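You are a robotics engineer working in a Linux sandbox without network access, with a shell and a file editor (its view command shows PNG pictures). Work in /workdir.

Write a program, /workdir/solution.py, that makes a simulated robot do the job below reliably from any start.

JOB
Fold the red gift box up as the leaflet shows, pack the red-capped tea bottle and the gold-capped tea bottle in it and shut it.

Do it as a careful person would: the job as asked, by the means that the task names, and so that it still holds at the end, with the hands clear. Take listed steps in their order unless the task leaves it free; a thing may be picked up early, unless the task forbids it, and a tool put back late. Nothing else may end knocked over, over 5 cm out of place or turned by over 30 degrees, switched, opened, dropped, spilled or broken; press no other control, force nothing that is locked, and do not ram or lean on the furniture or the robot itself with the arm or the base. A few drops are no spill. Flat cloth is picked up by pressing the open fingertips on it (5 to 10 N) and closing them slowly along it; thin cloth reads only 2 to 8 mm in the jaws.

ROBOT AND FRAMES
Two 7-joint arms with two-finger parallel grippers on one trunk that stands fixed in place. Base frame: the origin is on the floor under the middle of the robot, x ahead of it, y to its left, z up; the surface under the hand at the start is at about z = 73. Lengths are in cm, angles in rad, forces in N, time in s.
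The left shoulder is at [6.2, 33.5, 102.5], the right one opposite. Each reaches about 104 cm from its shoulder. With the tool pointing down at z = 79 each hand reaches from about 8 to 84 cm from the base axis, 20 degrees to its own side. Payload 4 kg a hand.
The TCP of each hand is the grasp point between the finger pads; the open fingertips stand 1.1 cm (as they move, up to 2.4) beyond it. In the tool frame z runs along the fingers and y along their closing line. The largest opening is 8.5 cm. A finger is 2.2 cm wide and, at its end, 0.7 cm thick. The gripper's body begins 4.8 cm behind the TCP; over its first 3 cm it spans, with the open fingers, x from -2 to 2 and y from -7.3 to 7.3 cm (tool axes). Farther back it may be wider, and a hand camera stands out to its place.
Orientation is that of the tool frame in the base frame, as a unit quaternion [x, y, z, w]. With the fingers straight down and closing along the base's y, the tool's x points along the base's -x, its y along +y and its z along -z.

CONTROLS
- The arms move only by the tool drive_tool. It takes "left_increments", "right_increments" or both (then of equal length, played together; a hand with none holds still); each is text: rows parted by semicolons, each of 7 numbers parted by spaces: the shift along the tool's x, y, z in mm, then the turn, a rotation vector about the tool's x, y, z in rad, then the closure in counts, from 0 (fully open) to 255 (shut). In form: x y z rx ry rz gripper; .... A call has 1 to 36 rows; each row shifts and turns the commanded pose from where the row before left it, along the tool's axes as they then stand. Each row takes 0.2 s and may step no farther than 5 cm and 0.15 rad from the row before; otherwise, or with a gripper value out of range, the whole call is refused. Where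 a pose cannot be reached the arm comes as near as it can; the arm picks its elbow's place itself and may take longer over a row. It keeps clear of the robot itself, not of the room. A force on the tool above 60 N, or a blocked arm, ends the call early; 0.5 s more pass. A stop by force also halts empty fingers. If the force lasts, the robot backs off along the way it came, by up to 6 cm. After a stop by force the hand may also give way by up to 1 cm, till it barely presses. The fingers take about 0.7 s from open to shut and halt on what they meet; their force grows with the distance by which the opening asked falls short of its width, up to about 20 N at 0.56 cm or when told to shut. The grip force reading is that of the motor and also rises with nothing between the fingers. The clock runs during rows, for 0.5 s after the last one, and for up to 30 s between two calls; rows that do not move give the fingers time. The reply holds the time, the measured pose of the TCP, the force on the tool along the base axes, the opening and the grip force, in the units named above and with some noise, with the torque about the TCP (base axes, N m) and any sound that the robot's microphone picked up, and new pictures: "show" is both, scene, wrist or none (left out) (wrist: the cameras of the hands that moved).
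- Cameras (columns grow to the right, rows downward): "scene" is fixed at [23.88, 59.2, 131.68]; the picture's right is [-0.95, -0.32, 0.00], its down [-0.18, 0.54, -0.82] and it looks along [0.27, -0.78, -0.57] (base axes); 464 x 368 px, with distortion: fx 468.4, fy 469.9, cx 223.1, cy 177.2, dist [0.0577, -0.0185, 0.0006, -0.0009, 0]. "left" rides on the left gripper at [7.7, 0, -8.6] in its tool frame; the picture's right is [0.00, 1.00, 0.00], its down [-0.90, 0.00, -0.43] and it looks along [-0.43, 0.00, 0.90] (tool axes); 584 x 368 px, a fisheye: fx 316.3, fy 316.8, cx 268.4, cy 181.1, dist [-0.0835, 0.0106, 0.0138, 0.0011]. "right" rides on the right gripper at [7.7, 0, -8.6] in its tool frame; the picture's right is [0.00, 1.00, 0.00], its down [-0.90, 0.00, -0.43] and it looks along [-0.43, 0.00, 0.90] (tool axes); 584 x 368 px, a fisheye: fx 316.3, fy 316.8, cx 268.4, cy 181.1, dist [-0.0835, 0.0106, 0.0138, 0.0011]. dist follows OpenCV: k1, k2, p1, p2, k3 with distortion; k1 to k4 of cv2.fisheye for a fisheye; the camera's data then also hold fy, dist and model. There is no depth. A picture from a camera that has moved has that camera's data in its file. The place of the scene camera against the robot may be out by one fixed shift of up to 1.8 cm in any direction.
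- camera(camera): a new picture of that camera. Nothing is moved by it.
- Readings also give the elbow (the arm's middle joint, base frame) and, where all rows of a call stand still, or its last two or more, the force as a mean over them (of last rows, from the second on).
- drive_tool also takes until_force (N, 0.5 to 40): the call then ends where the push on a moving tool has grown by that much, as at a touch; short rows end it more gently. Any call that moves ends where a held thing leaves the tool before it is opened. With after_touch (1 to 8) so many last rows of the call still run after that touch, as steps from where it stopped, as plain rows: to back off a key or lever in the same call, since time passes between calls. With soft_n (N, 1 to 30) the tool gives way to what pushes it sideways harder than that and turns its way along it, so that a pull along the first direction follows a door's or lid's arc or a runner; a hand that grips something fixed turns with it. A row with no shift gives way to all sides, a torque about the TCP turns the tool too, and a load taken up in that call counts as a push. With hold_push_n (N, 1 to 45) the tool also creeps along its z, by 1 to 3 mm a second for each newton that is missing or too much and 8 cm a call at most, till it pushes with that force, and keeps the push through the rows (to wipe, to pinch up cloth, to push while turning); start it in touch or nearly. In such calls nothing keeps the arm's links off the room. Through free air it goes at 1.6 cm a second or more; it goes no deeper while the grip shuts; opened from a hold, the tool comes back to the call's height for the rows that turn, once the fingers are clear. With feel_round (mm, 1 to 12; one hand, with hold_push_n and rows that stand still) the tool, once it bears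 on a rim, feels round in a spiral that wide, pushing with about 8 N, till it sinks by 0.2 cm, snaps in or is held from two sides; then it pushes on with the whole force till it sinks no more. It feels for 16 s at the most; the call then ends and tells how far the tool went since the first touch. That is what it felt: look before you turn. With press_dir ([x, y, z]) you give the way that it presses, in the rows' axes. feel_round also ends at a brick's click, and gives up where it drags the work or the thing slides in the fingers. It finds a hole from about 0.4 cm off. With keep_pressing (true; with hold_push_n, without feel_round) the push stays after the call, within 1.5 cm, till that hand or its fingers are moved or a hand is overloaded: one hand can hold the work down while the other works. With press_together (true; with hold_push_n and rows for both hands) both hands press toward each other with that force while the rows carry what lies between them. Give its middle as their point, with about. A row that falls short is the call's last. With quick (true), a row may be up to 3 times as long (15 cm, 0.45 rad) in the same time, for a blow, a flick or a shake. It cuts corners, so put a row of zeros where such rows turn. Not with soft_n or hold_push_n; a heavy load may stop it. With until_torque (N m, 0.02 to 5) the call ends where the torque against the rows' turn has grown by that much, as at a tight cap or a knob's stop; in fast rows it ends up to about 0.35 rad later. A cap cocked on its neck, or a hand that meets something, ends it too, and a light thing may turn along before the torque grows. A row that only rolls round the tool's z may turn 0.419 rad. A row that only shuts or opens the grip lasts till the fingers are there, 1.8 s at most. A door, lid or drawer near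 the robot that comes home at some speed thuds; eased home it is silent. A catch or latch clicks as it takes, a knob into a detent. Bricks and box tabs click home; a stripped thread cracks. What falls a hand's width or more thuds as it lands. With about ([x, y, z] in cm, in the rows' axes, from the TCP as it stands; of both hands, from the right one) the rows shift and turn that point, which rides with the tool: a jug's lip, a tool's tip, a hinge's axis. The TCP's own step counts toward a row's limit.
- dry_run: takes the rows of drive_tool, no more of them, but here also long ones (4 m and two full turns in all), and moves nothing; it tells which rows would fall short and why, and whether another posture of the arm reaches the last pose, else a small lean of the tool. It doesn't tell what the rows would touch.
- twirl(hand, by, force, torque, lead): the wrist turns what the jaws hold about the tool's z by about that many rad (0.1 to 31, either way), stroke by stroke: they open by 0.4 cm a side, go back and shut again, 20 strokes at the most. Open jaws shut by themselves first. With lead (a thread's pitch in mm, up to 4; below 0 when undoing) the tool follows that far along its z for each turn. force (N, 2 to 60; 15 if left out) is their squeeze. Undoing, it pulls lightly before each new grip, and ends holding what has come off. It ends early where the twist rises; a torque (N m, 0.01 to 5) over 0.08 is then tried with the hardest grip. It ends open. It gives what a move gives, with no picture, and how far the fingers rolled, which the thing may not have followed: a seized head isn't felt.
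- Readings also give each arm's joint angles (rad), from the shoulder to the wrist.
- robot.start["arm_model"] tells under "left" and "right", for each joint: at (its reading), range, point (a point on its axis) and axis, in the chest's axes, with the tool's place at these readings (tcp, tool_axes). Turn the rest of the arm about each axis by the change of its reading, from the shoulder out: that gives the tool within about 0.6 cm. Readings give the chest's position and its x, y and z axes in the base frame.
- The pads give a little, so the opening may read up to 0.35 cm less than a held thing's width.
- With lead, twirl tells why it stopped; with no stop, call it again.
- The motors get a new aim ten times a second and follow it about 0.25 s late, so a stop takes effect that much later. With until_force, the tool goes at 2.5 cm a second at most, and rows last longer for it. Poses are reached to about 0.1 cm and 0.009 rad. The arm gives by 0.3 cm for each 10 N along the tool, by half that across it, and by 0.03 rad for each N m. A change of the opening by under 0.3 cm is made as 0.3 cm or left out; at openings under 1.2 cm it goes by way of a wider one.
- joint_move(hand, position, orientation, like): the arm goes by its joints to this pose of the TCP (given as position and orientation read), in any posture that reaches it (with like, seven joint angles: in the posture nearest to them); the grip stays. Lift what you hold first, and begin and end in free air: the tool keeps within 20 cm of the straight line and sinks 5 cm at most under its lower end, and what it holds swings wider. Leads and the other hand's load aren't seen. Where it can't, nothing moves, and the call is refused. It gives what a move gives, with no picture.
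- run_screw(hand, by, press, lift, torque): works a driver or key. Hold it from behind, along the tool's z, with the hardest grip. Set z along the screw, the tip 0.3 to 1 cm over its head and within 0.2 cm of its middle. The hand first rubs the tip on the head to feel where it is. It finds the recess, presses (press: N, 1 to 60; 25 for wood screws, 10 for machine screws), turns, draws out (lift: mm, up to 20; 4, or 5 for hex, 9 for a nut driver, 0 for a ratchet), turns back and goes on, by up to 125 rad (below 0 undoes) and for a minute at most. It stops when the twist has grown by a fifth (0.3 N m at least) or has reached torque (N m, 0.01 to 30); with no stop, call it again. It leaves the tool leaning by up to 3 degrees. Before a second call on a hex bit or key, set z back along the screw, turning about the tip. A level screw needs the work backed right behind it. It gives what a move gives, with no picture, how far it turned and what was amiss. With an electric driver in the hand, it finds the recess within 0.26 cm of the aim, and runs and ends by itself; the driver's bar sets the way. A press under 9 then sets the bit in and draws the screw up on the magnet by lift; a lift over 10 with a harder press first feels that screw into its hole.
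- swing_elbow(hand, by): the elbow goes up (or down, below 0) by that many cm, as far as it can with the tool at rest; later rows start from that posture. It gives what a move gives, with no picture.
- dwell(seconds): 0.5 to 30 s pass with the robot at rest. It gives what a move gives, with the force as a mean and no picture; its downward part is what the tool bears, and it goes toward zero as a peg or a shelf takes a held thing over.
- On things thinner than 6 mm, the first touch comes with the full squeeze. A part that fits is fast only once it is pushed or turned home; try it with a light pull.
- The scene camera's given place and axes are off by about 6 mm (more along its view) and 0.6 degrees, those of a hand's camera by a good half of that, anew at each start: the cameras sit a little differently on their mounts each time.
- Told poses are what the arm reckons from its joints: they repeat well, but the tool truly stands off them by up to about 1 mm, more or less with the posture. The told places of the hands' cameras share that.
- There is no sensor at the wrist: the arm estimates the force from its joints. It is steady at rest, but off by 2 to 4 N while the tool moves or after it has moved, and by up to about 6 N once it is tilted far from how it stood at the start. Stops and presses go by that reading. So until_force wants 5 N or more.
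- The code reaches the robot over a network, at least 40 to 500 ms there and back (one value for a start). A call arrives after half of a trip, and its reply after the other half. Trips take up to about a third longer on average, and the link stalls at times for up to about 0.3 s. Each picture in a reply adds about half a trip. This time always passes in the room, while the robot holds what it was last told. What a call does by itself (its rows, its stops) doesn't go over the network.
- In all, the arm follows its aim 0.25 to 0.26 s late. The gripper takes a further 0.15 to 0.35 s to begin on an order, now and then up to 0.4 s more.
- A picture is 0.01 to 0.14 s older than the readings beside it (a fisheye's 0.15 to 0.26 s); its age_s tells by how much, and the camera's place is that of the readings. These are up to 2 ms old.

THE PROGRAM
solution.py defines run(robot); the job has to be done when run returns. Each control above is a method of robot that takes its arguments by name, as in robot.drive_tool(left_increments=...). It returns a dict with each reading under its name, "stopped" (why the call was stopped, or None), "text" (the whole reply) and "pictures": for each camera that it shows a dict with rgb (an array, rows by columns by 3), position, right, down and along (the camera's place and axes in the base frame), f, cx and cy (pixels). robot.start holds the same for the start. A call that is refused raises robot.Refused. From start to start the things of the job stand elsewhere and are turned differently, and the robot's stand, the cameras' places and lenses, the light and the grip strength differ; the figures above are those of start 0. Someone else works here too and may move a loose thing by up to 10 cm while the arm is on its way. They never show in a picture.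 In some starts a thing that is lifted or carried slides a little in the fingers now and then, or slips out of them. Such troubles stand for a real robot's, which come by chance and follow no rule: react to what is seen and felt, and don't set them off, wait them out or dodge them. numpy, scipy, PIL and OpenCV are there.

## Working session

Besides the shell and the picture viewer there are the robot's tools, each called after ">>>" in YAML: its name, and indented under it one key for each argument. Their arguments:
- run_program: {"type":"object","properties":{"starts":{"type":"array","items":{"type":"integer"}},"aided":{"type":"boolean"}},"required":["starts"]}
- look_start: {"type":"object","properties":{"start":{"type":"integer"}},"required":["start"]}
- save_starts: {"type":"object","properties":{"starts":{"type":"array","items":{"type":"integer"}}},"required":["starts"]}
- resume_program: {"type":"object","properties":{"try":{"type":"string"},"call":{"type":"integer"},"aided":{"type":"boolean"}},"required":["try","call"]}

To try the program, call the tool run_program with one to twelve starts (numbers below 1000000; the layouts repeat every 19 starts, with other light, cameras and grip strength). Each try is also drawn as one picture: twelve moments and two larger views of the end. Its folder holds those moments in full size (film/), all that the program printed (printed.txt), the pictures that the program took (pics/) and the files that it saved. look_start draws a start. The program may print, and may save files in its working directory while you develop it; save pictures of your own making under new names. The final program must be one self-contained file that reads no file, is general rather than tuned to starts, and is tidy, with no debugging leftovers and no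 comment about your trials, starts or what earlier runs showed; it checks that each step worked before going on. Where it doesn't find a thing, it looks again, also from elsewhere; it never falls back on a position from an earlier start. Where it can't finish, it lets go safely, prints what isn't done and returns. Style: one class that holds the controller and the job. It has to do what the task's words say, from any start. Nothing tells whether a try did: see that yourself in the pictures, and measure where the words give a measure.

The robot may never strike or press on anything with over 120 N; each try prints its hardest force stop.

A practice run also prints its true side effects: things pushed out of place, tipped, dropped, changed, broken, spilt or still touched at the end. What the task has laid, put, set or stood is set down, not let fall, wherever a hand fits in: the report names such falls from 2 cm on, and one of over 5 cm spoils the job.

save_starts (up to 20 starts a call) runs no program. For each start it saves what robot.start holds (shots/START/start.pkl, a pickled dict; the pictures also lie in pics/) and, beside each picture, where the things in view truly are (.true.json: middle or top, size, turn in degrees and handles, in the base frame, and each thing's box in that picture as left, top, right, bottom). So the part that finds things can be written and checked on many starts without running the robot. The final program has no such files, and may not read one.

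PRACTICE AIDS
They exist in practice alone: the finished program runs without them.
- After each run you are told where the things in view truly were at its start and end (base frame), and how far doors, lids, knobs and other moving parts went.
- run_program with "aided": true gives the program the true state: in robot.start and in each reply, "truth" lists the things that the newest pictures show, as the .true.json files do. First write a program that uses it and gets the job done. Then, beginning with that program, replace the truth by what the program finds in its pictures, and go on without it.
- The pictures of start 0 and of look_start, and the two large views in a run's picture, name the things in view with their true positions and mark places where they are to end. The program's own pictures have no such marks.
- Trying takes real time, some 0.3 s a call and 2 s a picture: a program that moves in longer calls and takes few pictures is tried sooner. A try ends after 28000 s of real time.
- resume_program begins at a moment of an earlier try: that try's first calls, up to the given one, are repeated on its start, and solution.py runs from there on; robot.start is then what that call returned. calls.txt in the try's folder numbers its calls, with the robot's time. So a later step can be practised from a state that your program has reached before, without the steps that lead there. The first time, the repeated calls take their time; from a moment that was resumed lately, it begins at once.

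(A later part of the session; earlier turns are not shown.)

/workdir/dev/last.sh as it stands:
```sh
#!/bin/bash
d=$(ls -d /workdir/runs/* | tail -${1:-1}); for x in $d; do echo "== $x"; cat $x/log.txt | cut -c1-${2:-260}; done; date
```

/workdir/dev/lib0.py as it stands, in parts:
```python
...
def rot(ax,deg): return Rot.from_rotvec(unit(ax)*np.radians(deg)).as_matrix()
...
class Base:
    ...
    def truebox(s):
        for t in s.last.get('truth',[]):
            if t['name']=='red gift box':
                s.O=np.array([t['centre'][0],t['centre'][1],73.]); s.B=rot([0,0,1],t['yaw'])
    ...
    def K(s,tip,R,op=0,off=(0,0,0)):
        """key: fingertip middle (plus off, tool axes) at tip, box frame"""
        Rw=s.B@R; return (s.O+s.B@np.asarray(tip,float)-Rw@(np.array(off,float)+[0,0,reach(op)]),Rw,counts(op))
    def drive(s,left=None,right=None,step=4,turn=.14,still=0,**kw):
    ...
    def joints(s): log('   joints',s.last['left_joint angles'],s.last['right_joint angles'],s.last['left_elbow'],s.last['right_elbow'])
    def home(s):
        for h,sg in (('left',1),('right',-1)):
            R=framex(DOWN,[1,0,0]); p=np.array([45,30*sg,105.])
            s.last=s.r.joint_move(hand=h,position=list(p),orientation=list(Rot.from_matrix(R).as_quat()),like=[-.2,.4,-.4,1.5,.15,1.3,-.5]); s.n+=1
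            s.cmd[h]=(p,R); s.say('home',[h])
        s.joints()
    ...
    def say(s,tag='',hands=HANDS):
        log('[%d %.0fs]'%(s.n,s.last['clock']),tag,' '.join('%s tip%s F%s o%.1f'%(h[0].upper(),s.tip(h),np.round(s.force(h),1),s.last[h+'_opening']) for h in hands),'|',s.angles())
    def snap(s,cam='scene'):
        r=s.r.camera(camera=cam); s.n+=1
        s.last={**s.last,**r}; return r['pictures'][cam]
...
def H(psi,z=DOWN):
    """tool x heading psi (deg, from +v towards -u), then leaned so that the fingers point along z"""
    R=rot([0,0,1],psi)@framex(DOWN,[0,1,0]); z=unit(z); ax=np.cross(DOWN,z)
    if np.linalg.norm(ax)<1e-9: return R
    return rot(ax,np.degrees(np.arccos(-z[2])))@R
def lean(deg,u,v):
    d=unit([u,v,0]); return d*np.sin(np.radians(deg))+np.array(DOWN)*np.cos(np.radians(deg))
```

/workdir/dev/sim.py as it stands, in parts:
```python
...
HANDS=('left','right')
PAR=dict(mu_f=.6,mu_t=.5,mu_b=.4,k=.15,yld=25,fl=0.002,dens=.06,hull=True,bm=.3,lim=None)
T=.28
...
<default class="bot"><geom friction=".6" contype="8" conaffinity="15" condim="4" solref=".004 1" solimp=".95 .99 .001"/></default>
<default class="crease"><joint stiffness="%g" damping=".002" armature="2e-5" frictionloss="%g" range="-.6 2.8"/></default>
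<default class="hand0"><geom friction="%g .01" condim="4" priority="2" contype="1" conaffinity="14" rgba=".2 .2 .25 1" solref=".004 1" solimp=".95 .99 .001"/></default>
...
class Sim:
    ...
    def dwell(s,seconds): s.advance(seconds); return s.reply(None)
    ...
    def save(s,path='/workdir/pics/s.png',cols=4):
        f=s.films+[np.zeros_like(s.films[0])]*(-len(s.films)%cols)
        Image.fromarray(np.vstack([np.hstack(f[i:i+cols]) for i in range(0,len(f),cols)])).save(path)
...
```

>>> run_program:
  starts: [2,21,40,7,12]
  aided: true

```text
start 2: the program ran to its end; ended at 151 s after 27 calls; force stops 0; side effects: gift box is still touched; picture: runs/020_start2/film.png
truly, at the start (base frame, cm): red gift box middle [46.3, 5.5, 73.1], turned -88.0 degrees; red-capped tea bottle middle [64.8, 30.3, 80.3], turned 122.0 degrees; red gift box inside top [46.7, 5.5, 73.3], turned -88.0 degrees; gold-capped tea bottle middle [43.6, -25.8, 80.3], turned -37.0 degrees; gold bottle cap middle [43.6, -25.8, 87.2], turned -37.0 degrees; red tasting sign middle [42.0, 67.0, 77.4], turned -90.0 degrees; tap button middle [36.5, 68.7, 74.8], turned -90.0 degrees; tap collar middle [36.8, 75.0, 74.5], turned -90.0 degrees; drying board middle [39.0, 75.5, 74.2], turned -90.0 degrees; ice tube middle [51.0, 66.5, 76.3], turned -90.0 degrees; tap plunger middle [36.8, 86.5, 76.7], turned -90.0 degrees; red gift box right inner wall middle [46.9, -14.9, 73.1], turned to 0.0 degrees (shut 90.0, open 0.0); red gift box right wall top middle [46.8, -11.2, 73.1], turned to 0.0 degrees (shut 90.0, open 0.0); red gift box right outer wall middle [46.6, -7.5, 73.1], turned to 0.0 degrees (shut 90.0, open 0.0); red gift box right back ear middle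 [56.5, -6.6, 73.1], turned to 0.0 degrees (shut 90.0, open 0.0); ice tube cap middle [59.5, 66.5, 73.8], turned -90.0 degrees
truly, at the end (base frame, cm): red gift box middle [46.9, 5.3, 73.1], turned -87.0 degrees; red-capped tea bottle middle [64.8, 30.3, 80.3], turned 122.0 degrees; red gift box inside top [47.3, 5.3, 73.3], turned -87.0 degrees; gold-capped tea bottle middle [43.6, -25.8, 80.3], turned -37.0 degrees; red gift box front wall middle [39.6, 4.9, 76.4], turned to 78.8 degrees (shut 90.0, open 0.0); red gift box back wall middle [57.0, 5.8, 73.1], turned to 0.0 degrees (shut 90.0, open 0.0); red gift box right front ear middle [40.2, -7.4, 76.3], turned to 0.0 degrees (shut 90.0, open 0.0); red gift box left outer wall middle [46.2, 18.3, 73.1], turned to 0.0 degrees (shut 90.0, open 0.0); red gift box right outer wall middle [47.6, -7.7, 73.2], turned to 0.0 degrees (shut 90.0, open 0.0); red gift box left back ear middle [56.2, 18.1, 73.2], turned to 0.0 degrees (shut 90.0, open 0.0); red gift box right back ear middle [57.5, -6.5, 73.2], turned to 0.0 degrees (shut 90.0, open 0.0); red gift box left front ear middle [39.0, 17.2, 76.3], turned to 0.0 degrees (shut 90.0, open 0.0); red gift box left wall top middle [46.0, 22.0, 73.2], turned to -0.0 degrees (shut 90.0, open 0.0); red gift box right wall top middle [47.8, -11.4, 73.2], turned to 0.0 degrees (shut 90.0, open 0.0); red gift box lid middle [66.8, 6.4, 73.1], turned to -0.0 degrees (shut 90.0, open 0.0); red gift box left inner wall middle [45.8, 25.6, 73.2], turned to 0.0 degrees (shut 90.0, open 0.0)
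truly, parts that move: red gift box right inner wall turns from 90 (shut) to 0 (open) degrees: 0 at the start, 0 to 0 on the way, -0 at the end; red gift box right wall top turns from 90 (shut) to 0 (open) degrees: 0 at the start, 0 to 0 on the way, 0 at the end; red gift box right outer wall turns from 90 (shut) to 0 (open) degrees: 0 at the start, 0 to 0.1 on the way, 0 at the end; red gift box right back ear turns from 90 (shut) to 0 (open) degrees: 0 at the start, 0 to 0 on the way, 0 at the end; red gift box right front ear turns from 90 (shut) to 0 (open) degrees: -0 at the start, -0 to -0 on the way, 0 at the end; red gift box left inner wall turns from 90 (shut) to 0 (open) degrees: 0 at the start, 0 to 0 on the way, 0 at the end; red gift box right lid wing turns from 90 (shut) to 0 (open) degrees: 0 at the start, 0 to 0 on the way, 0 at the end; red gift box left wall top turns from 90 (shut) to 0 (open) degrees: 0 at the start, 0 to 0 on the way, -0 at the end

start 21: the program ran to its end; ended at 154 s after 27 calls; force stops 0; side effects: gift box is still touched; picture: runs/020_start21/film.png
truly, at the start (base frame, cm): red gift box middle [46.3, 5.5, 73.1], turned -88.0 degrees; red-capped tea bottle middle [64.8, 30.3, 80.3], turned 122.0 degrees; red gift box inside top [46.7, 5.5, 73.3], turned -88.0 degrees; gold-capped tea bottle middle [43.6, -25.8, 80.3], turned -37.0 degrees; gold bottle cap middle [43.6, -25.8, 87.2], turned -37.0 degrees; red tasting sign middle [42.0, 67.0, 77.4], turned -90.0 degrees; tap button middle [36.5, 68.7, 74.8], turned -90.0 degrees; tap collar middle [36.8, 75.0, 74.5], turned -90.0 degrees; red gift box right inner wall middle [46.9, -14.9, 73.1], turned to 0.0 degrees (shut 90.0, open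 0.0); red gift box right wall top middle [46.8, -11.2, 73.1], turned to 0.0 degrees (shut 90.0, open 0.0); drying board middle [39.0, 75.5, 74.2], turned -90.0 degrees; ice tube middle [51.0, 66.5, 76.3], turned -90.0 degrees; red gift box right outer wall middle [46.6, -7.5, 73.1], turned to 0.0 degrees (shut 90.0, open 0.0); red gift box right back ear middle [56.5, -6.6, 73.1], turned to 0.0 degrees (shut 90.0, open 0.0); tap plunger middle [36.8, 86.5, 76.7], turned -90.0 degrees; red gift box right front ear middle [36.7, -7.1, 73.1], turned to -0.0 degrees (shut 90.0, open 0.0)
truly, at the end (base frame, cm): red gift box middle [46.9, 5.3, 73.1], turned -87.0 degrees; red-capped tea bottle middle [64.8, 30.3, 80.3], turned 122.0 degrees; red gift box inside top [47.3, 5.3, 73.3], turned -87.0 degrees; gold-capped tea bottle middle [43.6, -25.8, 80.3], turned -37.0 degrees; red gift box front wall middle [39.6, 4.9, 76.4], turned to 78.6 degrees (shut 90.0, open 0.0); red gift box back wall middle [57.0, 5.8, 73.1], turned to 0.0 degrees (shut 90.0, open 0.0); red gift box right front ear middle [40.2, -7.4, 76.3], turned to 0.0 degrees (shut 90.0, open 0.0); red gift box left outer wall middle [46.3, 18.3, 73.2], turned to 0.0 degrees (shut 90.0, open 0.0); red gift box right outer wall middle [47.6, -7.7, 73.2], turned to 0.0 degrees (shut 90.0, open 0.0); red gift box left back ear middle [56.2, 18.1, 73.2], turned to 0.0 degrees (shut 90.0, open 0.0); red gift box right back ear middle [57.5, -6.5, 73.2], turned to 0.0 degrees (shut 90.0, open 0.0); red gift box left front ear middle [39.0, 17.2, 76.3], turned to 0.0 degrees (shut 90.0, open 0.0); red gift box left wall top middle [46.1, 22.0, 73.2], turned to 0.0 degrees (shut 90.0, open 0.0); red gift box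 right wall top middle [47.8, -11.4, 73.2], turned to -0.0 degrees (shut 90.0, open 0.0); red gift box lid middle [66.9, 6.3, 73.2], turned to 0.0 degrees (shut 90.0, open 0.0); red gift box left inner wall middle [45.9, 25.6, 73.2], turned to -0.0 degrees (shut 90.0, open 0.0)
truly, parts that move: red gift box right inner wall turns from 90 (shut) to 0 (open) degrees: 0 at the start, 0 to 0 on the way, -0 at the end; red gift box right wall top turns from 90 (shut) to 0 (open) degrees: 0 at the start, 0 to 0 on the way, -0 at the end; red gift box right outer wall turns from 90 (shut) to 0 (open) degrees: 0 at the start, 0 to 0.1 on the way, 0 at the end; red gift box right back ear turns from 90 (shut) to 0 (open) degrees: 0 at the start, 0 to 0 on the way, 0 at the end; red gift box right front ear turns from 90 (shut) to 0 (open) degrees: -0 at the start, -0 to -0 on the way, 0 at the end; red gift box left inner wall turns from 90 (shut) to 0 (open) degrees: 0 at the start, 0 to 0 on the way, -0 at the end; red gift box left wall top turns from 90 (shut) to 0 (open) degrees: 0 at the start, 0 to 0 on the way, 0 at the end; red gift box left outer wall turns from 90 (shut) to 0 (open) degrees: 0 at the start, 0 to 0 on the way, 0 at the end

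start 40: the program ran to its end; ended at 158 s after 27 calls; force stops 0; side effects: gift box is still touched; picture: runs/020_start40/film.png
truly, at the start (base frame, cm): red gift box middle [46.3, 5.5, 73.1], turned -88.0 degrees; red-capped tea bottle middle [64.8, 30.3, 80.3], turned 122.0 degrees; red gift box inside top [46.7, 5.5, 73.3], turned -88.0 degrees; gold-capped tea bottle middle [43.6, -25.8, 80.3], turned -37.0 degrees; gold bottle cap middle [43.6, -25.8, 87.2], turned -37.0 degrees; red tasting sign middle [42.0, 67.0, 77.4], turned -90.0 degrees; tap button middle [36.5, 68.7, 74.8], turned -90.0 degrees; tap collar middle [36.8, 75.0, 74.5], turned -90.0 degrees; drying board middle [39.0, 75.5, 74.2], turned -90.0 degrees; ice tube middle [51.0, 66.5, 76.3], turned -90.0 degrees; tap plunger middle [36.8, 86.5, 76.7], turned -90.0 degrees; red gift box right inner wall middle [46.9, -14.9, 73.1], turned to 0.0 degrees (shut 90.0, open 0.0); red gift box right wall top middle [46.8, -11.2, 73.1], turned to 0.0 degrees (shut 90.0, open 0.0); red gift box right outer wall middle [46.6, -7.5, 73.1], turned to 0.0 degrees (shut 90.0, open 0.0); red gift box right back ear middle [56.5, -6.6, 73.1], turned to 0.0 degrees (shut 90.0, open 0.0); ice tube cap middle [59.5, 66.5, 73.8], turned -90.0 degrees
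truly, at the end (base frame, cm): red gift box middle [46.9, 5.3, 73.1], turned -87.0 degrees; red-capped tea bottle middle [64.8, 30.3, 80.3], turned 122.0 degrees; red gift box inside top [47.3, 5.3, 73.3], turned -87.0 degrees; gold-capped tea bottle middle [43.6, -25.8, 80.3], turned -37.0 degrees; red gift box front wall middle [39.6, 4.9, 76.4], turned to 78.8 degrees (shut 90.0, open 0.0); red gift box back wall middle [57.0, 5.8, 73.1], turned to 0.0 degrees (shut 90.0, open 0.0); red gift box right front ear middle [40.2, -7.4, 76.3], turned to 0.0 degrees (shut 90.0, open 0.0); red gift box left outer wall middle [46.3, 18.3, 73.2], turned to 0.0 degrees (shut 90.0, open 0.0); red gift box right outer wall middle [47.6, -7.7, 73.2], turned to 0.0 degrees (shut 90.0, open 0.0); red gift box left back ear middle [56.2, 18.1, 73.2], turned to 0.0 degrees (shut 90.0, open 0.0); red gift box right back ear middle [57.5, -6.5, 73.2], turned to 0.0 degrees (shut 90.0, open 0.0); red gift box left front ear middle [39.0, 17.2, 76.3], turned to 0.0 degrees (shut 90.0, open 0.0); red gift box left wall top middle [46.1, 21.9, 73.2], turned to 0.0 degrees (shut 90.0, open 0.0); red gift box right wall top middle [47.8, -11.4, 73.2], turned to -0.0 degrees (shut 90.0, open 0.0); red gift box lid middle [66.8, 6.3, 73.1], turned to -0.0 degrees (shut 90.0, open 0.0); red gift box left inner wall middle [45.9, 25.6, 73.2], turned to 0.0 degrees (shut 90.0, open 0.0)
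truly, parts that move: red gift box right inner wall turns from 90 (shut) to 0 (open) degrees: 0 at the start, 0 to 0 on the way, -0 at the end; red gift box right wall top turns from 90 (shut) to 0 (open) degrees: 0 at the start, 0 to 0 on the way, -0 at the end; red gift box right outer wall turns from 90 (shut) to 0 (open) degrees: 0 at the start, 0 to 0 on the way, 0 at the end; red gift box right back ear turns from 90 (shut) to 0 (open) degrees: 0 at the start, 0 to 0 on the way, 0 at the end; red gift box left inner wall turns from 90 (shut) to 0 (open) degrees: 0 at the start, 0 to 0 on the way, 0 at the end; red gift box left wall top turns from 90 (shut) to 0 (open) degrees: 0 at the start, 0 to 0 on the way, 0 at the end; red gift box left outer wall turns from 90 (shut) to 0 (open) degrees: 0 at the start, 0 to 0.1 on the way, 0 at the end; red gift box left front ear turns from 90 (shut) to 0 (open) degrees: -0 at the start, -0 to 0.1 on the way, 0 at the end

start 7: the program ran to its end; ended at 154 s after 27 calls; force stops 0; side effects: gift box is still touched; picture: runs/020_start7/film.png
truly, at the start (base frame, cm): red gift box middle [44.2, 6.6, 73.1], turned -89.0 degrees; red-capped tea bottle middle [60.7, 25.6, 80.3], turned 123.0 degrees; red gift box inside top [44.6, 6.7, 73.3], turned -89.0 degrees; gold-capped tea bottle middle [71.3, -30.5, 80.3], turned 16.0 degrees; red bottle cap middle [60.7, 25.6, 87.2], turned 123.0 degrees; gold bottle cap middle [71.3, -30.5, 87.2], turned 16.0 degrees; red gift box right inner wall middle [44.7, -13.7, 73.1], turned to 0.0 degrees (shut 90.0, open 0.0); red gift box right wall top middle [44.7, -10.0, 73.1], turned to 0.0 degrees (shut 90.0, open 0.0); red gift box right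 back ear middle [54.5, -5.4, 73.1], turned to 0.0 degrees (shut 90.0, open 0.0); red gift box right outer wall middle [44.6, -6.3, 73.1], turned to 0.0 degrees (shut 90.0, open 0.0); red gift box right lid wing middle [64.6, -3.9, 73.1], turned to 0.0 degrees (shut 90.0, open 0.0); red gift box left inner wall middle [43.8, 27.0, 73.1], turned to 0.0 degrees (shut 90.0, open 0.0); red gift box left wall top middle [43.8, 23.3, 73.1], turned to 0.0 degrees (shut 90.0, open 0.0); red gift box right front ear middle [34.6, -5.9, 73.1], turned to -0.0 degrees (shut 90.0, open 0.0); red gift box left outer wall middle [43.9, 19.6, 73.1], turned to 0.0 degrees (shut 90.0, open 0.0); red gift box left back ear middle [53.9, 19.2, 73.1], turned to 0.0 degrees (shut 90.0, open 0.0)
truly, at the end (base frame, cm): red gift box middle [44.8, 6.5, 73.1], turned -88.0 degrees; red-capped tea bottle middle [60.7, 25.6, 80.3], turned 123.0 degrees; red gift box inside top [45.2, 6.5, 73.3], turned -88.0 degrees; gold-capped tea bottle middle [71.3, -30.5, 80.3], turned 16.0 degrees; red gift box front wall middle [37.5, 6.2, 76.4], turned to 78.4 degrees (shut 90.0, open 0.0); red gift box back wall middle [54.9, 6.9, 73.1], turned to 0.0 degrees (shut 90.0, open 0.0); red gift box right front ear middle [38.0, -6.2, 76.3], turned to 0.0 degrees (shut 90.0, open 0.0); red gift box right outer wall middle [45.4, -6.5, 73.2], turned to 0.0 degrees (shut 90.0, open 0.0); red gift box left outer wall middle [44.3, 19.5, 73.2], turned to 0.0 degrees (shut 90.0, open 0.0); red gift box right back ear middle [55.3, -5.4, 73.2], turned to 0.0 degrees (shut 90.0, open 0.0); red gift box left back ear middle [54.2, 19.2, 73.2], turned to 0.0 degrees (shut 90.0, open 0.0); red gift box left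 front ear middle [37.0, 18.5, 76.3], turned to 0.0 degrees (shut 90.0, open 0.0); red gift box right wall top middle [45.5, -10.2, 73.2], turned to -0.0 degrees (shut 90.0, open 0.0); red gift box left wall top middle [44.1, 23.1, 73.2], turned to 0.0 degrees (shut 90.0, open 0.0); red gift box lid middle [64.8, 7.3, 73.1], turned to -0.0 degrees (shut 90.0, open 0.0); red gift box right inner wall middle [45.7, -13.8, 73.2], turned to -0.0 degrees (shut 90.0, open 0.0)
truly, parts that move: red gift box right inner wall turns from 90 (shut) to 0 (open) degrees: 0 at the start, 0 to 0 on the way, -0 at the end; red gift box right wall top turns from 90 (shut) to 0 (open) degrees: 0 at the start, 0 to 0 on the way, -0 at the end; red gift box right back ear turns from 90 (shut) to 0 (open) degrees: 0 at the start, 0 to 0 on the way, 0 at the end; red gift box right outer wall turns from 90 (shut) to 0 (open) degrees: 0 at the start, 0 to 0 on the way, 0 at the end; red gift box right lid wing turns from 90 (shut) to 0 (open) degrees: 0 at the start, 0 to 0 on the way, 0 at the end; red gift box left inner wall turns from 90 (shut) to 0 (open) degrees: 0 at the start, 0 to 0 on the way, 0 at the end; red gift box left wall top turns from 90 (shut) to 0 (open) degrees: 0 at the start, 0 to 0 on the way, 0 at the end; red gift box right front ear turns from 90 (shut) to 0 (open) degrees: -0 at the start, -0 to -0 on the way, 0 at the end

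start 12: the program ran to its end; ended at 158 s after 27 calls; force stops 0; side effects: gift box is still touched; picture: runs/020_start12/film.png
truly, at the start (base frame, cm): red gift box middle [41.5, 5.2, 73.1], turned -87.0 degrees; red-capped tea bottle middle [52.2, 29.7, 80.3], turned 90.0 degrees; red gift box inside top [41.9, 5.2, 73.3], turned -87.0 degrees; gold-capped tea bottle middle [59.8, -26.5, 80.3], turned 177.0 degrees; red bottle cap middle [52.2, 29.7, 87.2], turned 90.0 degrees; gold bottle cap middle [59.8, -26.5, 87.2], turned 177.0 degrees; red gift box right back ear middle [52.0, -6.7, 73.1], turned to 0.0 degrees (shut 90.0, open 0.0); red gift box right wall top middle [42.3, -11.5, 73.1], turned to 0.0 degrees (shut 90.0, open 0.0); red gift box right inner wall middle [42.5, -15.1, 73.1], turned to 0.0 degrees (shut 90.0, open 0.0); red gift box right outer wall middle [42.1, -7.8, 73.1], turned to 0.0 degrees (shut 90.0, open 0.0); red gift box right lid wing middle [62.1, -4.9, 73.1], turned to 0.0 degrees (shut 90.0, open 0.0); red gift box left back ear middle [50.8, 17.9, 73.1], turned to 0.0 degrees (shut 90.0, open 0.0); red gift box left inner wall middle [40.5, 25.4, 73.1], turned to 0.0 degrees (shut 90.0, open 0.0); red gift box back wall middle [51.5, 5.6, 73.1], turned to -0.0 degrees (shut 90.0, open 0.0); red gift box left lid wing middle [61.0, 17.1, 73.1], turned to 0.0 degrees (shut 90.0, open 0.0); red gift box left wall top middle [40.7, 21.8, 73.1], turned to 0.0 degrees (shut 90.0, open 0.0)
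truly, at the end (base frame, cm): red gift box middle [42.1, 5.0, 73.1], turned -86.0 degrees; red-capped tea bottle middle [52.2, 29.7, 80.3], turned 90.0 degrees; red gift box inside top [42.5, 5.0, 73.3], turned -86.0 degrees; gold-capped tea bottle middle [59.8, -26.5, 80.3], turned 177.0 degrees; red gift box front wall middle [34.8, 4.4, 76.4], turned to 79.1 degrees (shut 90.0, open 0.0); red gift box back wall middle [52.1, 5.7, 73.1], turned to 0.0 degrees (shut 90.0, open 0.0); red gift box right front ear middle [35.7, -7.9, 76.3], turned to 0.0 degrees (shut 90.0, open 0.0); red gift box right outer wall middle [43.1, -8.0, 73.2], turned to 0.0 degrees (shut 90.0, open 0.0); red gift box left outer wall middle [41.1, 17.9, 73.1], turned to 0.0 degrees (shut 90.0, open 0.0); red gift box right back ear middle [52.9, -6.6, 73.2], turned to 0.0 degrees (shut 90.0, open 0.0); red gift box left back ear middle [51.1, 18.0, 73.2], turned to 0.0 degrees (shut 90.0, open 0.0); red gift box left front ear middle [33.9, 16.7, 76.3], turned to 0.0 degrees (shut 90.0, open 0.0); red gift box right wall top middle [43.4, -11.7, 73.2], turned to -0.0 degrees (shut 90.0, open 0.0); red gift box left wall top middle [40.8, 21.6, 73.2], turned to 0.0 degrees (shut 90.0, open 0.0); red gift box lid middle [62.0, 6.5, 73.1], turned to -0.0 degrees (shut 90.0, open 0.0); red gift box right inner wall middle [43.6, -15.3, 73.2], turned to -0.0 degrees (shut 90.0, open 0.0)
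truly, parts that move: red gift box right back ear turns from 90 (shut) to 0 (open) degrees: 0 at the start, 0 to 0 on the way, 0 at the end; red gift box right wall top turns from 90 (shut) to 0 (open) degrees: 0 at the start, 0 to 0 on the way, -0 at the end; red gift box right inner wall turns from 90 (shut) to 0 (open) degrees: 0 at the start, 0 to 0 on the way, -0 at the end; red gift box right outer wall turns from 90 (shut) to 0 (open) degrees: 0 at the start, 0 to 0 on the way, 0 at the end; red gift box right lid wing turns from 90 (shut) to 0 (open) degrees: 0 at the start, 0 to 0 on the way, 0 at the end; red gift box left back ear turns from 90 (shut) to 0 (open) degrees: 0 at the start, 0 to 0 on the way, 0 at the end; red gift box left inner wall turns from 90 (shut) to 0 (open) degrees: 0 at the start, 0 to 0 on the way, 0 at the end; red gift box back wall turns from 90 (shut) to 0 (open) degrees: -0 at the start, -0 to -0 on the way, 0 at the end
```

```bash
/workdir/dev/last.sh 5 | grep -v 'home\|joints' | sed 's/R tip//; s/o0.0 | box\[[^]]*\]//' | cut -c1-120
```

```text
== /workdir/runs/020_start12
[4 25s] press L tip[0.07 1.58 0.64] F[-4.2 -6.2 31.2] o8.6 [  4.98 -16.16   0.54] F[ 0.4 -1.6  1.2]  -87.0 t0
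[6 29s] lift [  5.07 -14.06   0.27] F[  0.2 -10.6  -1.8]  -86.0 t0 fwall=2.2
[7 31s] off [  5.   -15.44   0.43] F[-0.2  0.3  0.6]  -86.0 t0 fwall=1.0
[8 33s] push [  5.02 -14.04   0.01] F[  0.4 -17.8   7.1]  -86.0 t0 fwall=0.9
[9 39s] 55 [  5.03 -10.72   5.55] F[ 1.3 -7.9  2. ]  -86.0 t0 fwall=58
[10 44s] 135 [ 4.91 -3.46  4.25] F[-1.4 -2.1  1.7]  -86.0 t0 fwall=133
[11 46s] rest [  5.05 -11.17   3.96] F[-0.2 -2.5  0.7]  -86.0 t0 fwall=69
[12 48s] re70 [ 4.99 -9.21  5.3 ] F[ 0.6 -0.6 -0.2]  -86.0 t0 fwall=73
[13 50s] re80 [ 4.98 -8.33  5.6 ] F[-0.1 -1.8 -0.7]  -86.0 t0 fwall=81
[14 52s] re90 [ 5.   -7.38  5.67] F[-0.2 -3.7 -1.2]  -86.0 t0 fwall=89
[15 53s] re110 [ 4.95 -5.44  5.41] F[ 0.1 -4.3  0.7]  -86.0 t0 fwall=109
[16 62s] held5 [ 4.98 -3.45  4.23] F[-1.4 -3.6  2.3]  -86.0 t0 fwall=133
[17 64s] rest [  4.99 -11.24   3.99] F[-0.9 -1.   1. ]  -86.0 t0 fwall=78
[18 83s] held15 [ 4.97 -3.46  4.16] F[ 0.3 -3.5  1.8]  -86.0 t0 fwall=133
[19 86s] rest [  4.98 -11.25   4.03] F[-0.6 -1.1  0.5]  -86.0 t0 fwall=79
[20 119s] held30 [ 4.99 -3.49  4.19] F[-1.7 -3.3  0.7]  -86.0 t0 fwall=133
[21 122s] rest [  5.03 -11.29   3.98] F[ 0.6 -1.1  0.1]  -86.0 t0 fwall=79
[22 155s] held30 [ 5.   -3.52  4.23] F[-0.6 -3.6 -0.2]  -86.0 t0 fwall=133
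[23 158s] rest [  4.97 -11.25   4.05] F[ 0.1 -1.7  0.7]  -86.0 t0 fwall=79
== /workdir/runs/020_start2
[4 22s] press L tip[0.08 1.47 0.66] F[-4.8 -7.3 29. ] o8.6 [  4.98 -16.17   0.54] F[1.5 0.8 1.4]  -88.0 t0
[6 26s] lift [  5.07 -13.98   0.24] F[ 0.4 -8.9 -2. ]  -87.0 t0 fwall=2.2
[7 27s] off [  4.99 -15.43   0.48] F[ 1.   1.5 -0.7]  -87.0 t0 fwall=1.0
[8 30s] push [  5.05 -13.84  -0.03] F[  0.7 -11.5   2.6]  -87.0 t0 fwall=0.5
[9 35s] 55 [  5.01 -10.75   5.61] F[ 2.5 -7.   1.9]  -87.0 t0 fwall=58
[10 40s] 135 [ 4.92 -3.48  4.25] F[-1.8 -5.2  0.8]  -87.0 t0 fwall=133
[11 42s] rest [  5.07 -11.2    4.01] F[ 0.4  0.9 -1. ]  -87.0 t0 fwall=68
[12 44s] re70 [ 5.02 -9.2   5.33] F[ 1.1 -2.1 -2. ]  -87.0 t0 fwall=73
[13 46s] re80 [ 5.04 -8.35  5.57] F[ 0.2 -3.2 -1.3]  -87.0 t0 fwall=81
[14 47s] re90 [ 5.01 -7.37  5.65] F[ 1.4 -3.8 -0.1]  -87.0 t0 fwall=89
[15 49s] re110 [ 5.02 -5.53  5.41] F[-0.1 -3.7  0.2]  -87.0 t0 fwall=108
[16 57s] held5 [ 4.98 -3.46  4.23] F[-0.7 -4.3 -0.3]  -87.0 t0 fwall=133
[17 59s] rest [  5.03 -11.2    4.04] F[0.6 1.3 0.2]  -87.0 t0 fwall=78
[18 78s] held15 [ 4.99 -3.48  4.24] F[ 0.9 -4.  -0.4]  -87.0 t0 fwall=133
[19 80s] rest [  5.   -11.24   4.  ] F[ 1.3  0.2 -0.5]  -87.0 t0 fwall=79
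[20 113s] held30 [ 5.03 -3.48  4.2 ] F[ 1.1 -3.2  0.5]  -87.0 t0 fwall=133
[21 116s] rest [  4.97 -11.26   4.03] F[ 1.2  1.6 -0.8]  -87.0 t0 fwall=79
[22 149s] held30 [ 5.01 -3.52  4.19] F[ 1.2 -2.8  0.9]  -87.0 t0 fwall=133
[23 151s] rest [  5.03 -11.26   3.98] F[2.  0.3 0.1]  -87.0 t0 fwall=79
== /workdir/runs/020_start21
[4 22s] press L tip[0.04 1.5  0.58] F[-9.2 -9.7 31.5] o8.6 [  4.98 -16.14   0.52] F[-2.3  0.3 -1.6]  -88.0 t0
[6 26s] lift [  5.07 -13.92   0.24] F[-1.7 -5.6 -1.5]  -87.0 t0 fwall=2.2
[7 28s] off [  5.02 -15.44   0.46] F[-1.7  0.9  0. ]  -87.0 t0 fwall=1.1
[8 30s] push [  5.05 -13.93  -0.03] F[  0.1 -12.1   6.4]  -87.0 t0 fwall=1.0
[9 36s] 55 [  5.06 -10.78   5.55] F[-1.5 -5.6  3.7]  -87.0 t0 fwall=58
[10 41s] 135 [ 4.94 -3.41  4.23] F[-2.1 -2.5  0.7]  -87.0 t0 fwall=133
[11 43s] rest [  4.99 -11.19   4.04] F[-1.9 -0.2 -1. ]  -87.0 t0 fwall=68
[12 45s] re70 [ 5.03 -9.2   5.33] F[-1.8 -1.  -0.7]  -87.0 t0 fwall=73
[13 47s] re80 [ 5.   -8.28  5.58] F[-2.4  0.1 -0.5]  -87.0 t0 fwall=81
[14 48s] re90 [ 5.04 -7.37  5.71] F[-1.9  0.3  0.1]  -87.0 t0 fwall=89
[15 50s] re110 [ 5.02 -5.51  5.43] F[-1.5 -1.   0.3]  -87.0 t0 fwall=108
[16 58s] held5 [ 4.97 -3.44  4.21] F[-2.8 -3.   0.4]  -87.0 t0 fwall=133
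[17 60s] rest [  5.03 -11.21   4.03] F[-2.3  0.3 -0.5]  -87.0 t0 fwall=78
[18 79s] held15 [ 4.95 -3.52  4.22] F[-0.9 -1.6  1.2]  -87.0 t0 fwall=132
[19 82s] rest [  5.03 -11.24   3.99] F[-1.5 -0.6 -0.2]  -87.0 t0 fwall=78
[20 115s] held30 [ 5.04 -3.51  4.22] F[-1.  -0.4 -0.1]  -87.0 t0 fwall=133
[21 118s] rest [  5.02 -11.31   4.  ] F[-2.   0.3  0.5]  -87.0 t0 fwall=78
[22 151s] held30 [ 4.99 -3.52  4.2 ] F[-2.6 -1.7  2. ]  -87.0 t0 fwall=133
[23 153s] rest [  4.98 -11.28   4.07] F[-1.4 -1.3  1.8]  -87.0 t0 fwall=79
== /workdir/runs/020_start40
[4 23s] press L tip[0.07 1.55 0.69] F[-7.2 -8.7 31.9] o8.6 [  5.   -16.16   0.58] F[-1.2  0.6  0.3]  -88.0 t0
[6 27s] lift [  5.07 -13.96   0.27] F[-0.9 -7.9 -0.3]  -87.0 t0 fwall=2.1
[7 29s] off [  5.   -15.45   0.45] F[-0.5  0.3  0.6]  -87.0 t0 fwall=1.1
[8 32s] push [  4.98 -14.    -0.  ] F[ -1.4 -12.3   6.6]  -87.0 t0 fwall=1.0
[9 37s] 55 [  5.03 -10.8    5.56] F[-0.7 -6.7  3.7]  -87.0 t0 fwall=58
[10 42s] 135 [ 4.93 -3.48  4.24] F[-3.  -1.8  3.6]  -87.0 t0 fwall=133
[11 45s] rest [  5.   -11.2    4.01] F[-0.8  1.4 -1.3]  -87.0 t0 fwall=69
[12 47s] re70 [ 5.   -9.2   5.31] F[-1.1  0.  -1.6]  -87.0 t0 fwall=73
[13 49s] re80 [ 5.   -8.32  5.61] F[-1.7  0.2 -2.2]  -87.0 t0 fwall=81
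[14 50s] re90 [ 5.03 -7.37  5.69] F[-2.8 -2.2 -1.1]  -87.0 t0 fwall=89
[15 52s] re110 [ 5.02 -5.49  5.4 ] F[-3.  -1.2 -0.6]  -87.0 t0 fwall=108
[16 61s] held5 [ 5.03 -3.48  4.23] F[-3.4 -0.4  1.7]  -87.0 t0 fwall=133
[17 64s] rest [  5.03 -11.17   4.01] F[-0.5  0.7  0.3]  -87.0 t0 fwall=78
[18 82s] held15 [ 5.04 -3.52  4.25] F[-2.5 -1.   1.9]  -87.0 t0 fwall=133
[19 85s] rest [  5.03 -11.23   4.03] F[-1.8 -0.3 -0.2]  -87.0 t0 fwall=78
[20 119s] held30 [ 5.   -3.47  4.26] F[-2.4 -1.3  0.8]  -87.0 t0 fwall=133
[21 121s] rest [  4.98 -11.25   4.01] F[-0.4  0.8 -0.3]  -87.0 t0 fwall=79
[22 155s] held30 [ 5.03 -3.5   4.24] F[-0.2 -2.8  1.9]  -87.0 t0 fwall=133
[23 158s] rest [  5.04 -11.26   3.99] F[-1.1  0.3 -0.9]  -87.0 t0 fwall=79
== /workdir/runs/020_start7
[4 24s] press L tip[0.06 1.57 0.64] F[-4.1 -5.8 32.2] o8.6 [  4.95 -16.09   0.49] F[-1.   2.5  1.4]  -89.0 t0
[6 28s] lift [  5.07 -13.88   0.22] F[-1.1 -6.  -1. ]  -88.0 t0 fwall=1.8
[7 30s] off [  5.01 -15.45   0.44] F[-0.8  2.7 -0.8]  -88.0 t0 fwall=1.1
[8 32s] push [  4.98 -13.9   -0.02] F[-1.6 -9.5  2.4]  -88.0 t0 fwall=1.1
[9 38s] 55 [  5.   -10.76   5.59] F[-2.7 -8.   1.6]  -87.0 t0 fwall=58
[10 42s] 135 [ 4.96 -3.43  4.2 ] F[-4.  -1.4  1.9]  -87.0 t0 fwall=133
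[11 45s] rest [  4.99 -11.2    3.99] F[-0.6 -0.6 -1.3]  -87.0 t0 fwall=68
[12 47s] re70 [ 4.98 -9.15  5.34] F[-0.9 -1.7  1.2]  -87.0 t0 fwall=73
[13 48s] re80 [ 4.99 -8.28  5.59] F[ 1.1 -0.5  1.1]  -88.0 t0 fwall=81
[14 50s] re90 [ 4.97 -7.39  5.69] F[ 0.1 -1.2 -0.4]  -88.0 t0 fwall=89
[15 51s] re110 [ 5.02 -5.52  5.44] F[-1.4 -3.9 -0.4]  -88.0 t0 fwall=108
[16 59s] held5 [ 5.01 -3.43  4.23] F[-2.3 -2.2  0.8]  -88.0 t0 fwall=133
[17 62s] rest [  4.98 -11.22   4.01] F[-2.2  0.5 -0.8]  -88.0 t0 fwall=78
[18 80s] held15 [ 4.95 -3.47  4.23] F[-0.6 -2.7  2. ]  -88.0 t0 fwall=133
[19 82s] rest [  5.01 -11.17   4.01] F[-0.9  2.1 -0.4]  -88.0 t0 fwall=78
[20 116s] held30 [ 5.03 -3.5   4.23] F[-1.2 -1.4  2. ]  -88.0 t0 fwall=132
[21 118s] rest [  4.96 -11.23   3.97] F[-0.2  2.1  0.3]  -88.0 t0 fwall=78
[22 152s] held30 [ 5.   -3.54  4.24] F[-0.1 -2.7  1.7]  -88.0 t0 fwall=132
[23 154s] rest [  4.97 -11.26   3.99] F[-0.9  2.5  0.2]  -88.0 t0 fwall=78
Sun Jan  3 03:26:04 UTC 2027
```

```bash
cd /workdir; cat > dev/crease.py <<'E'
import numpy as np
W={'front wall':18.6,'back wall':18.6,'lid':17,'tuck flap':15.9,'ear':6.15,'wing':12.2,'outer wall':13.4,'wall top':12.8,'inner wall':12.8}
class Crease:
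    def __init__(s,sim):
        s.m,s.d,s.qa=sim.m,sim.d,sim.qa; s.j=np.array([s.m.joint(n).id for n in sim.J]); s.dof=s.m.jnt_dofadr[s.j]
        s.w=np.array([[v for k,v in W.items() if n.endswith(k)][0] for n in sim.J])/18.6
        s.top=np.zeros(len(s.j)); s.r=np.zeros(len(s.j)); s.m.dof_frictionloss[s.dof]=.027*s.w
        s.m.dof_solref[s.dof]=[.004,1]; s.m.dof_solimp[s.dof,:2]=[.99,.999]; s.m.dof_armature[s.dof]=3e-5; s.tick()
    def tick(s):
        q=np.degrees(s.d.qpos[s.qa]); s.top=np.maximum(s.top,abs(q))
        for g in (1,-1):
            a=g*q; r=g*s.r; on=a>9
            r=np.where(on,np.maximum(r,.46*(a-10)),r); r=np.where(on&(.59*(a-9)>r),r+(.59*(a-9)-r)*.02/3.5,r); s.r=g*r
        s.m.qpos_spring[s.qa]=np.radians(s.r)
        s.m.jnt_stiffness[s.j]=s.w*np.interp(s.top,[16,25,40,53,68,83,125,180],[1.5,1.3,.85,.56,.42,.34,.25,.22])
    def state(s): return s.top.copy(),s.r.copy()
    def restore(s,x): s.top,s.r=x[0].copy(),x[1].copy()
E
sed -i 's/PAR=dict(mu_f=.6,mu_t=.5,mu_b=.4/PAR=dict(mu_f=.4,mu_t=.4,mu_b=.4/; s/range="-.6 2.8"/range="-.6 3.1"/' dev/sim.py
cat > dev/job.py <<'E'
MID=.14
X,Y,Z=np.eye(3)
TIPS=np.array([(a*1.1,b*.72,0) for a in(-1,1) for b in(-1,1)]+[(a*.7,b*1.3,-.55) for a in(-1,1) for b in(-1,1)])
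def hinge(P,pivot,axis,deg):
    """fold the point P[0] and the directions P[1:]"""
    M=rot(axis,deg); P=np.array(P,float)@M.T; P[0]+=np.array(pivot)-M@pivot; return P
class Job(Base):
    def shot(s,tag='',views=None):
        if type(s.r).__name__=='Sim': s.r.snap(tag,views)
    def wait(s,t): s.last=s.r.dwell(seconds=t); s.n+=1
    def look(s):
        s.snap('scene'); s.truebox()
    def touch(s,p,n,R,press=0):
        """shut fingertips against the face through p with outward normal n"""
        return s.K(p+n*(-(TIPS@R.T@n).min()-press),R)
    def hold(s,h,at,R,op,push=1.1,via=()):
        low=-(np.array([(a*1.1,b*(op/2+.72),0) for a in(-1,1) for b in(-1,1)]+[(a*.7,b*(op/2+1.3),-.55) for a in(-1,1) for b in(-1,1)])@R.T)[:,2].min()
        P=lambda z:s.K([*at,.28+low+z],R,op)
        s.drive(**{h:[*via,P(12),P(1.5)]},still=1); s.drive(**{h:P(-push)},step=.6,still=1); s.say('hold',[h])
        return P
    def prise(s,h,pivot,inward,radius,R,top,pre=1.3,nudge=.4,fade=None):
        """raise a flap by its free edge"""
        pivot=np.array([*pivot,MID]); d=np.array([*inward,0.]); axis=np.cross(Z,d)
        def key(a,pre,dz=0):
            edge=pivot+rot(axis,a)@(-d*radius-Z*MID)
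            return s.K(edge+d*(pre-1.1)+Z*dz,R)
        first=np.degrees(nudge/radius)
        s.drive(**{h:[key(0,-1.3,8),key(0,-1.3,1)]},still=1)
        s.drive(**{h:[key(0,-1.2,.3),key(0,-1,-.15),key(0,pre-.3,-.12)]},step=.5,still=2); s.say('push')
        s.drive(**{h:key(first,pre-.3)},step=.3,still=2); s.say('nudge',[h])
        s.drive(**{h:key(first,-1)},step=1,still=1); s.say('off',[h])
        s.drive(**{h:[key(0,-1,-.15),key(0,pre,-.12)]},step=.5,still=2); s.say('push',[h])
        for lo,hi in ((0,top/4),(top/4,top/2),(top/2,top)):
            s.drive(**{h:[key(a,pre if fade is None else np.interp(a,*fade)) for a in np.linspace(lo,hi,5)[1:]]},step=.4*max(1,radius/10),still=1); s.say('lift%d'%hi,[h])
    def front(s):
        Rh=H(0,lean(25,0,-1)); R=H(0); U=5
        s.drive(left=s.K([0,1.5,20],Rh,8.5),right=s.K([U+6,-16,22],R))
        P=s.hold('left',(0,1.5),Rh,8.5)
        s.prise('right',(U,-6.7),(0,1),6.65,R,55); s.shot('55')
        key=lambda a:s.touch(*hinge([(U,-6.7-5,0),-Z],(0,-6.7,MID),-X,a),R,.2)
        s.drive(right=[key(a) for a in np.linspace(85,134,5)],step=.7); s.wait(6); s.say('over',['right']); s.shot('over')
        s.drive(right=[key(110),key(80),s.K([U,-12,6],R),s.K([U+6,-13,20],R)],step=2); s.drive(left=[P(2),P(20)]); s.say('front done')
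    def back(s):
        Rh=H(0,lean(45,-1,0)); R=H(0); U=4
        s.drive(left=s.K([U,33,20],R),right=s.K([18,-1,18],Rh))
        P=s.hold('right',(14,-1),Rh,0)
        s.prise('left',(U,6.7),(0,-1),25.8,R,60,pre=1.0,nudge=.8,fade=([0,10,40,60],[1,.7,.6,.5])); s.shot('60')
        key=lambda a,r:s.touch(*hinge([(U,6.7+r,0),-Z],(0,6.7,MID),X,a),R,0)
        s.drive(left=[key(a,r) for a,r in ((75,24),(90,23),(105,23))],step=1.5,still=1); s.say('105',['left']); s.shot('105')
        s.drive(left=[key(a,r) for a,r in ((118,20),(128,14),(135,9))],step=1.5); s.wait(6); s.say('over',['left']); s.shot('over')
        s.drive(left=[key(a,r) for a,r in ((126,14),(116,20),(100,24),(80,24),(68,24))],step=2.5); s.say('back',['left'])
        s.drive(left=s.K([-10,20,34],R),right=[P(2),s.K([22,-1,18],Rh)]); s.say('back done'); s.shot('done')
E
cat > dev/t3.py <<'E'
import sys,time,pickle; sys.path.insert(0,'/workdir/dev')
import lib0; from lib0 import *; lib0.log=print; log=print
from sim import Sim
exec(open('/workdir/dev/job.py').read())
robot=Sim(2,box=(45,2,-55),bottles=[(60,48),(55,-48)]); robot.views=[(60,25,(0,6,10),56)]
j=Job(robot); j.truebox(); j.home(); j.front(); j.look(); j.back(); j.joints()
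pickle.dump(robot.state(),open('/workdir/dev/st_back.pkl','wb')); robot.save(cols=3)
E
python3 dev/t3.py 2>&1 | cut -c1-220
```

```text
[1 0s] home L tip[-22.94  16.06  30.91] F[0. 0. 0.] o8.5 | box[45.0, 2.0, 73.14] -55.0 t0
[2 1s] home R tip[ 26.21 -18.35  30.91] F[0. 0. 0.] o8.5 | box[45.0, 2.0, 73.14] -55.0 t0
   joints [-0.3, 0.24, -0.48, 1.6, 0.11, 1.33, -0.19] [-0.3, 0.24, -0.48, 1.6, 0.11, 1.33, -0.19] [15, 37, 143] [15, -37, 143]
[5 6s] hold L tip[0.01 1.54 0.72] F[ 0.1 -3.  28.3] o8.8 | box[45.0, 2.0, 73.14] -55.0 t0
[7 11s] push L tip[-0.03  1.87  0.72] F[-1.3  7.1 25.7] o8.9 R tip[  5.09 -13.99  -0.02] F[  3.  -17.9   2.8] o0.0 | box[45.27, 2.22, 73.14] -54.4 t0
[8 12s] nudge R tip[  5.08 -13.93   0.37] F[  2.7 -15.8  -0.7] o0.0 | box[45.31, 2.25, 73.14] -54.3 t0 fwall=3.4
[9 14s] off R tip[  5.   -15.45   0.4 ] F[0. 0. 0.] o0.0 | box[45.3, 2.25, 73.14] -54.3 t0
[10 16s] push R tip[  5.08 -13.72  -0.02] F[  2.9 -18.6   2.8] o0.0 | box[45.45, 2.36, 73.14] -53.8 t0
[11 18s] lift13 R tip[  5.07 -13.48   1.55] F[  2.3 -15.8  -1. ] o0.0 | box[45.5, 2.4, 73.14] -53.7 t0 fwall=13
[12 19s] lift27 R tip[  5.   -12.47   3.09] F[0. 0. 0.] o0.0 | box[45.5, 2.39, 73.14] -53.6 t0 fwall=3.8
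[13 22s] lift55 R tip[  5.   -10.43   5.51] F[0. 0. 0.] o0.0 | box[45.49, 2.38, 73.14] -53.6 t0 fwall=3.5
[15 31s] over R tip[ 5.   -3.76  4.24] F[0. 0. 0.] o0.0 | box[45.47, 2.36, 73.14] -53.6 t0 fwall=3.5
[17 36s] front done L tip[ 0.    1.5  20.76] F[0. 0. 0.] o8.5 R tip[ 11. -13.  20.] F[0. 0. 0.] o0.0 | box[45.47, 2.36, 73.14] -53.6 t0 fwall=3.5
   ! left hand OUT OF REACH 7.6 q=[ 0.21  1.28 -0.17  0.03  0.17  1.96 -0.83]
[21 42s] hold R tip[14.06 -1.    0.49] F[-0.2 -0.  23.9] o0.0 | Rtop=0.8 box[45.47, 2.36, 73.14] -53.6 t0 fwall=3.5
[23 46s] push L tip[ 3.92 33.3  -0.02] F[-3.2 13.5  2.6] o0.0 R tip[14.11 -1.16  0.49] F[ 1.5 -5.3 22.2] o0.0 | Rtop=0.8 box[45.25, 2.14, 73.14] -53.2 t0 fwall=3.5
[24 48s] nudge L tip[ 3.94 33.2   0.81] F[-2.5 10.4  0.1] o0.0 | Rtop=0.8 box[45.17, 2.06, 73.14] -53.0 t0 bwall=0.8 fwall=3.5 lid=1.3
[25 49s] off L tip[ 4.02 34.58  0.8 ] F[0. 0. 0.] o0.0 | Rtop=0.8 box[45.18, 2.07, 73.14] -53.0 t0 fwall=3.5
[26 52s] push L tip[ 3.92 33.01 -0.02] F[-3.3 13.8  2.6] o0.0 | Rtop=0.8 box[45.0, 1.9, 73.14] -52.6 t0 fwall=3.5
[27 54s] lift15 L tip[ 4.01 32.07  6.69] F[0. 0. 0.] o0.0 | Rtop=0.8 box[44.99, 1.89, 73.14] -52.5 t0 fwall=3.5
[28 56s] lift30 L tip[ 4.01 29.58 12.92] F[0. 0. 0.] o0.0 | Rtop=0.8 box[44.99, 1.9, 73.14] -52.5 t0 fwall=3.5
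[29 60s] lift60 L tip[ 4.   20.32 22.42] F[0. 0. 0.] o0.0 | Rtop=0.8 box[45.0, 1.9, 73.14] -52.5 t0 fwall=3.5
[30 64s] 105 L tip[ 4.    1.91 22.68] F[0. 0. 0.] o0.0 | Rtop=0.8 box[45.0, 1.9, 73.14] -52.5 t0 fwall=3.5
[32 73s] over L tip[4.01 0.98 7.16] F[0. 0. 0.] o0.0 | Rtop=0.8 box[45.0, 1.9, 73.14] -52.5 t0 fwall=3.5
[33 77s] back L tip[ 4.   16.76 21.97] F[0. 0. 0.] o0.0 | Rtop=0.8 box[45.0, 1.9, 73.14] -52.5 t0 fwall=3.5
[34 80s] back done L tip[-10.01  20.    34.  ] F[0. 0. 0.] o0.0 R tip[21.99 -1.   18.  ] F[0. 0. 0.] o0.0 | box[45.0, 1.9, 73.14] -52.5 t0 fwall=3.5
   joints [0.09, 0.49, -0.23, 1.07, 0.11, 1.59, -0.92] [-0.28, 1.13, -0.77, 0.85, -0.03, 1.66, 0.4] [26, 32, 140] [42, -44, 121]
```

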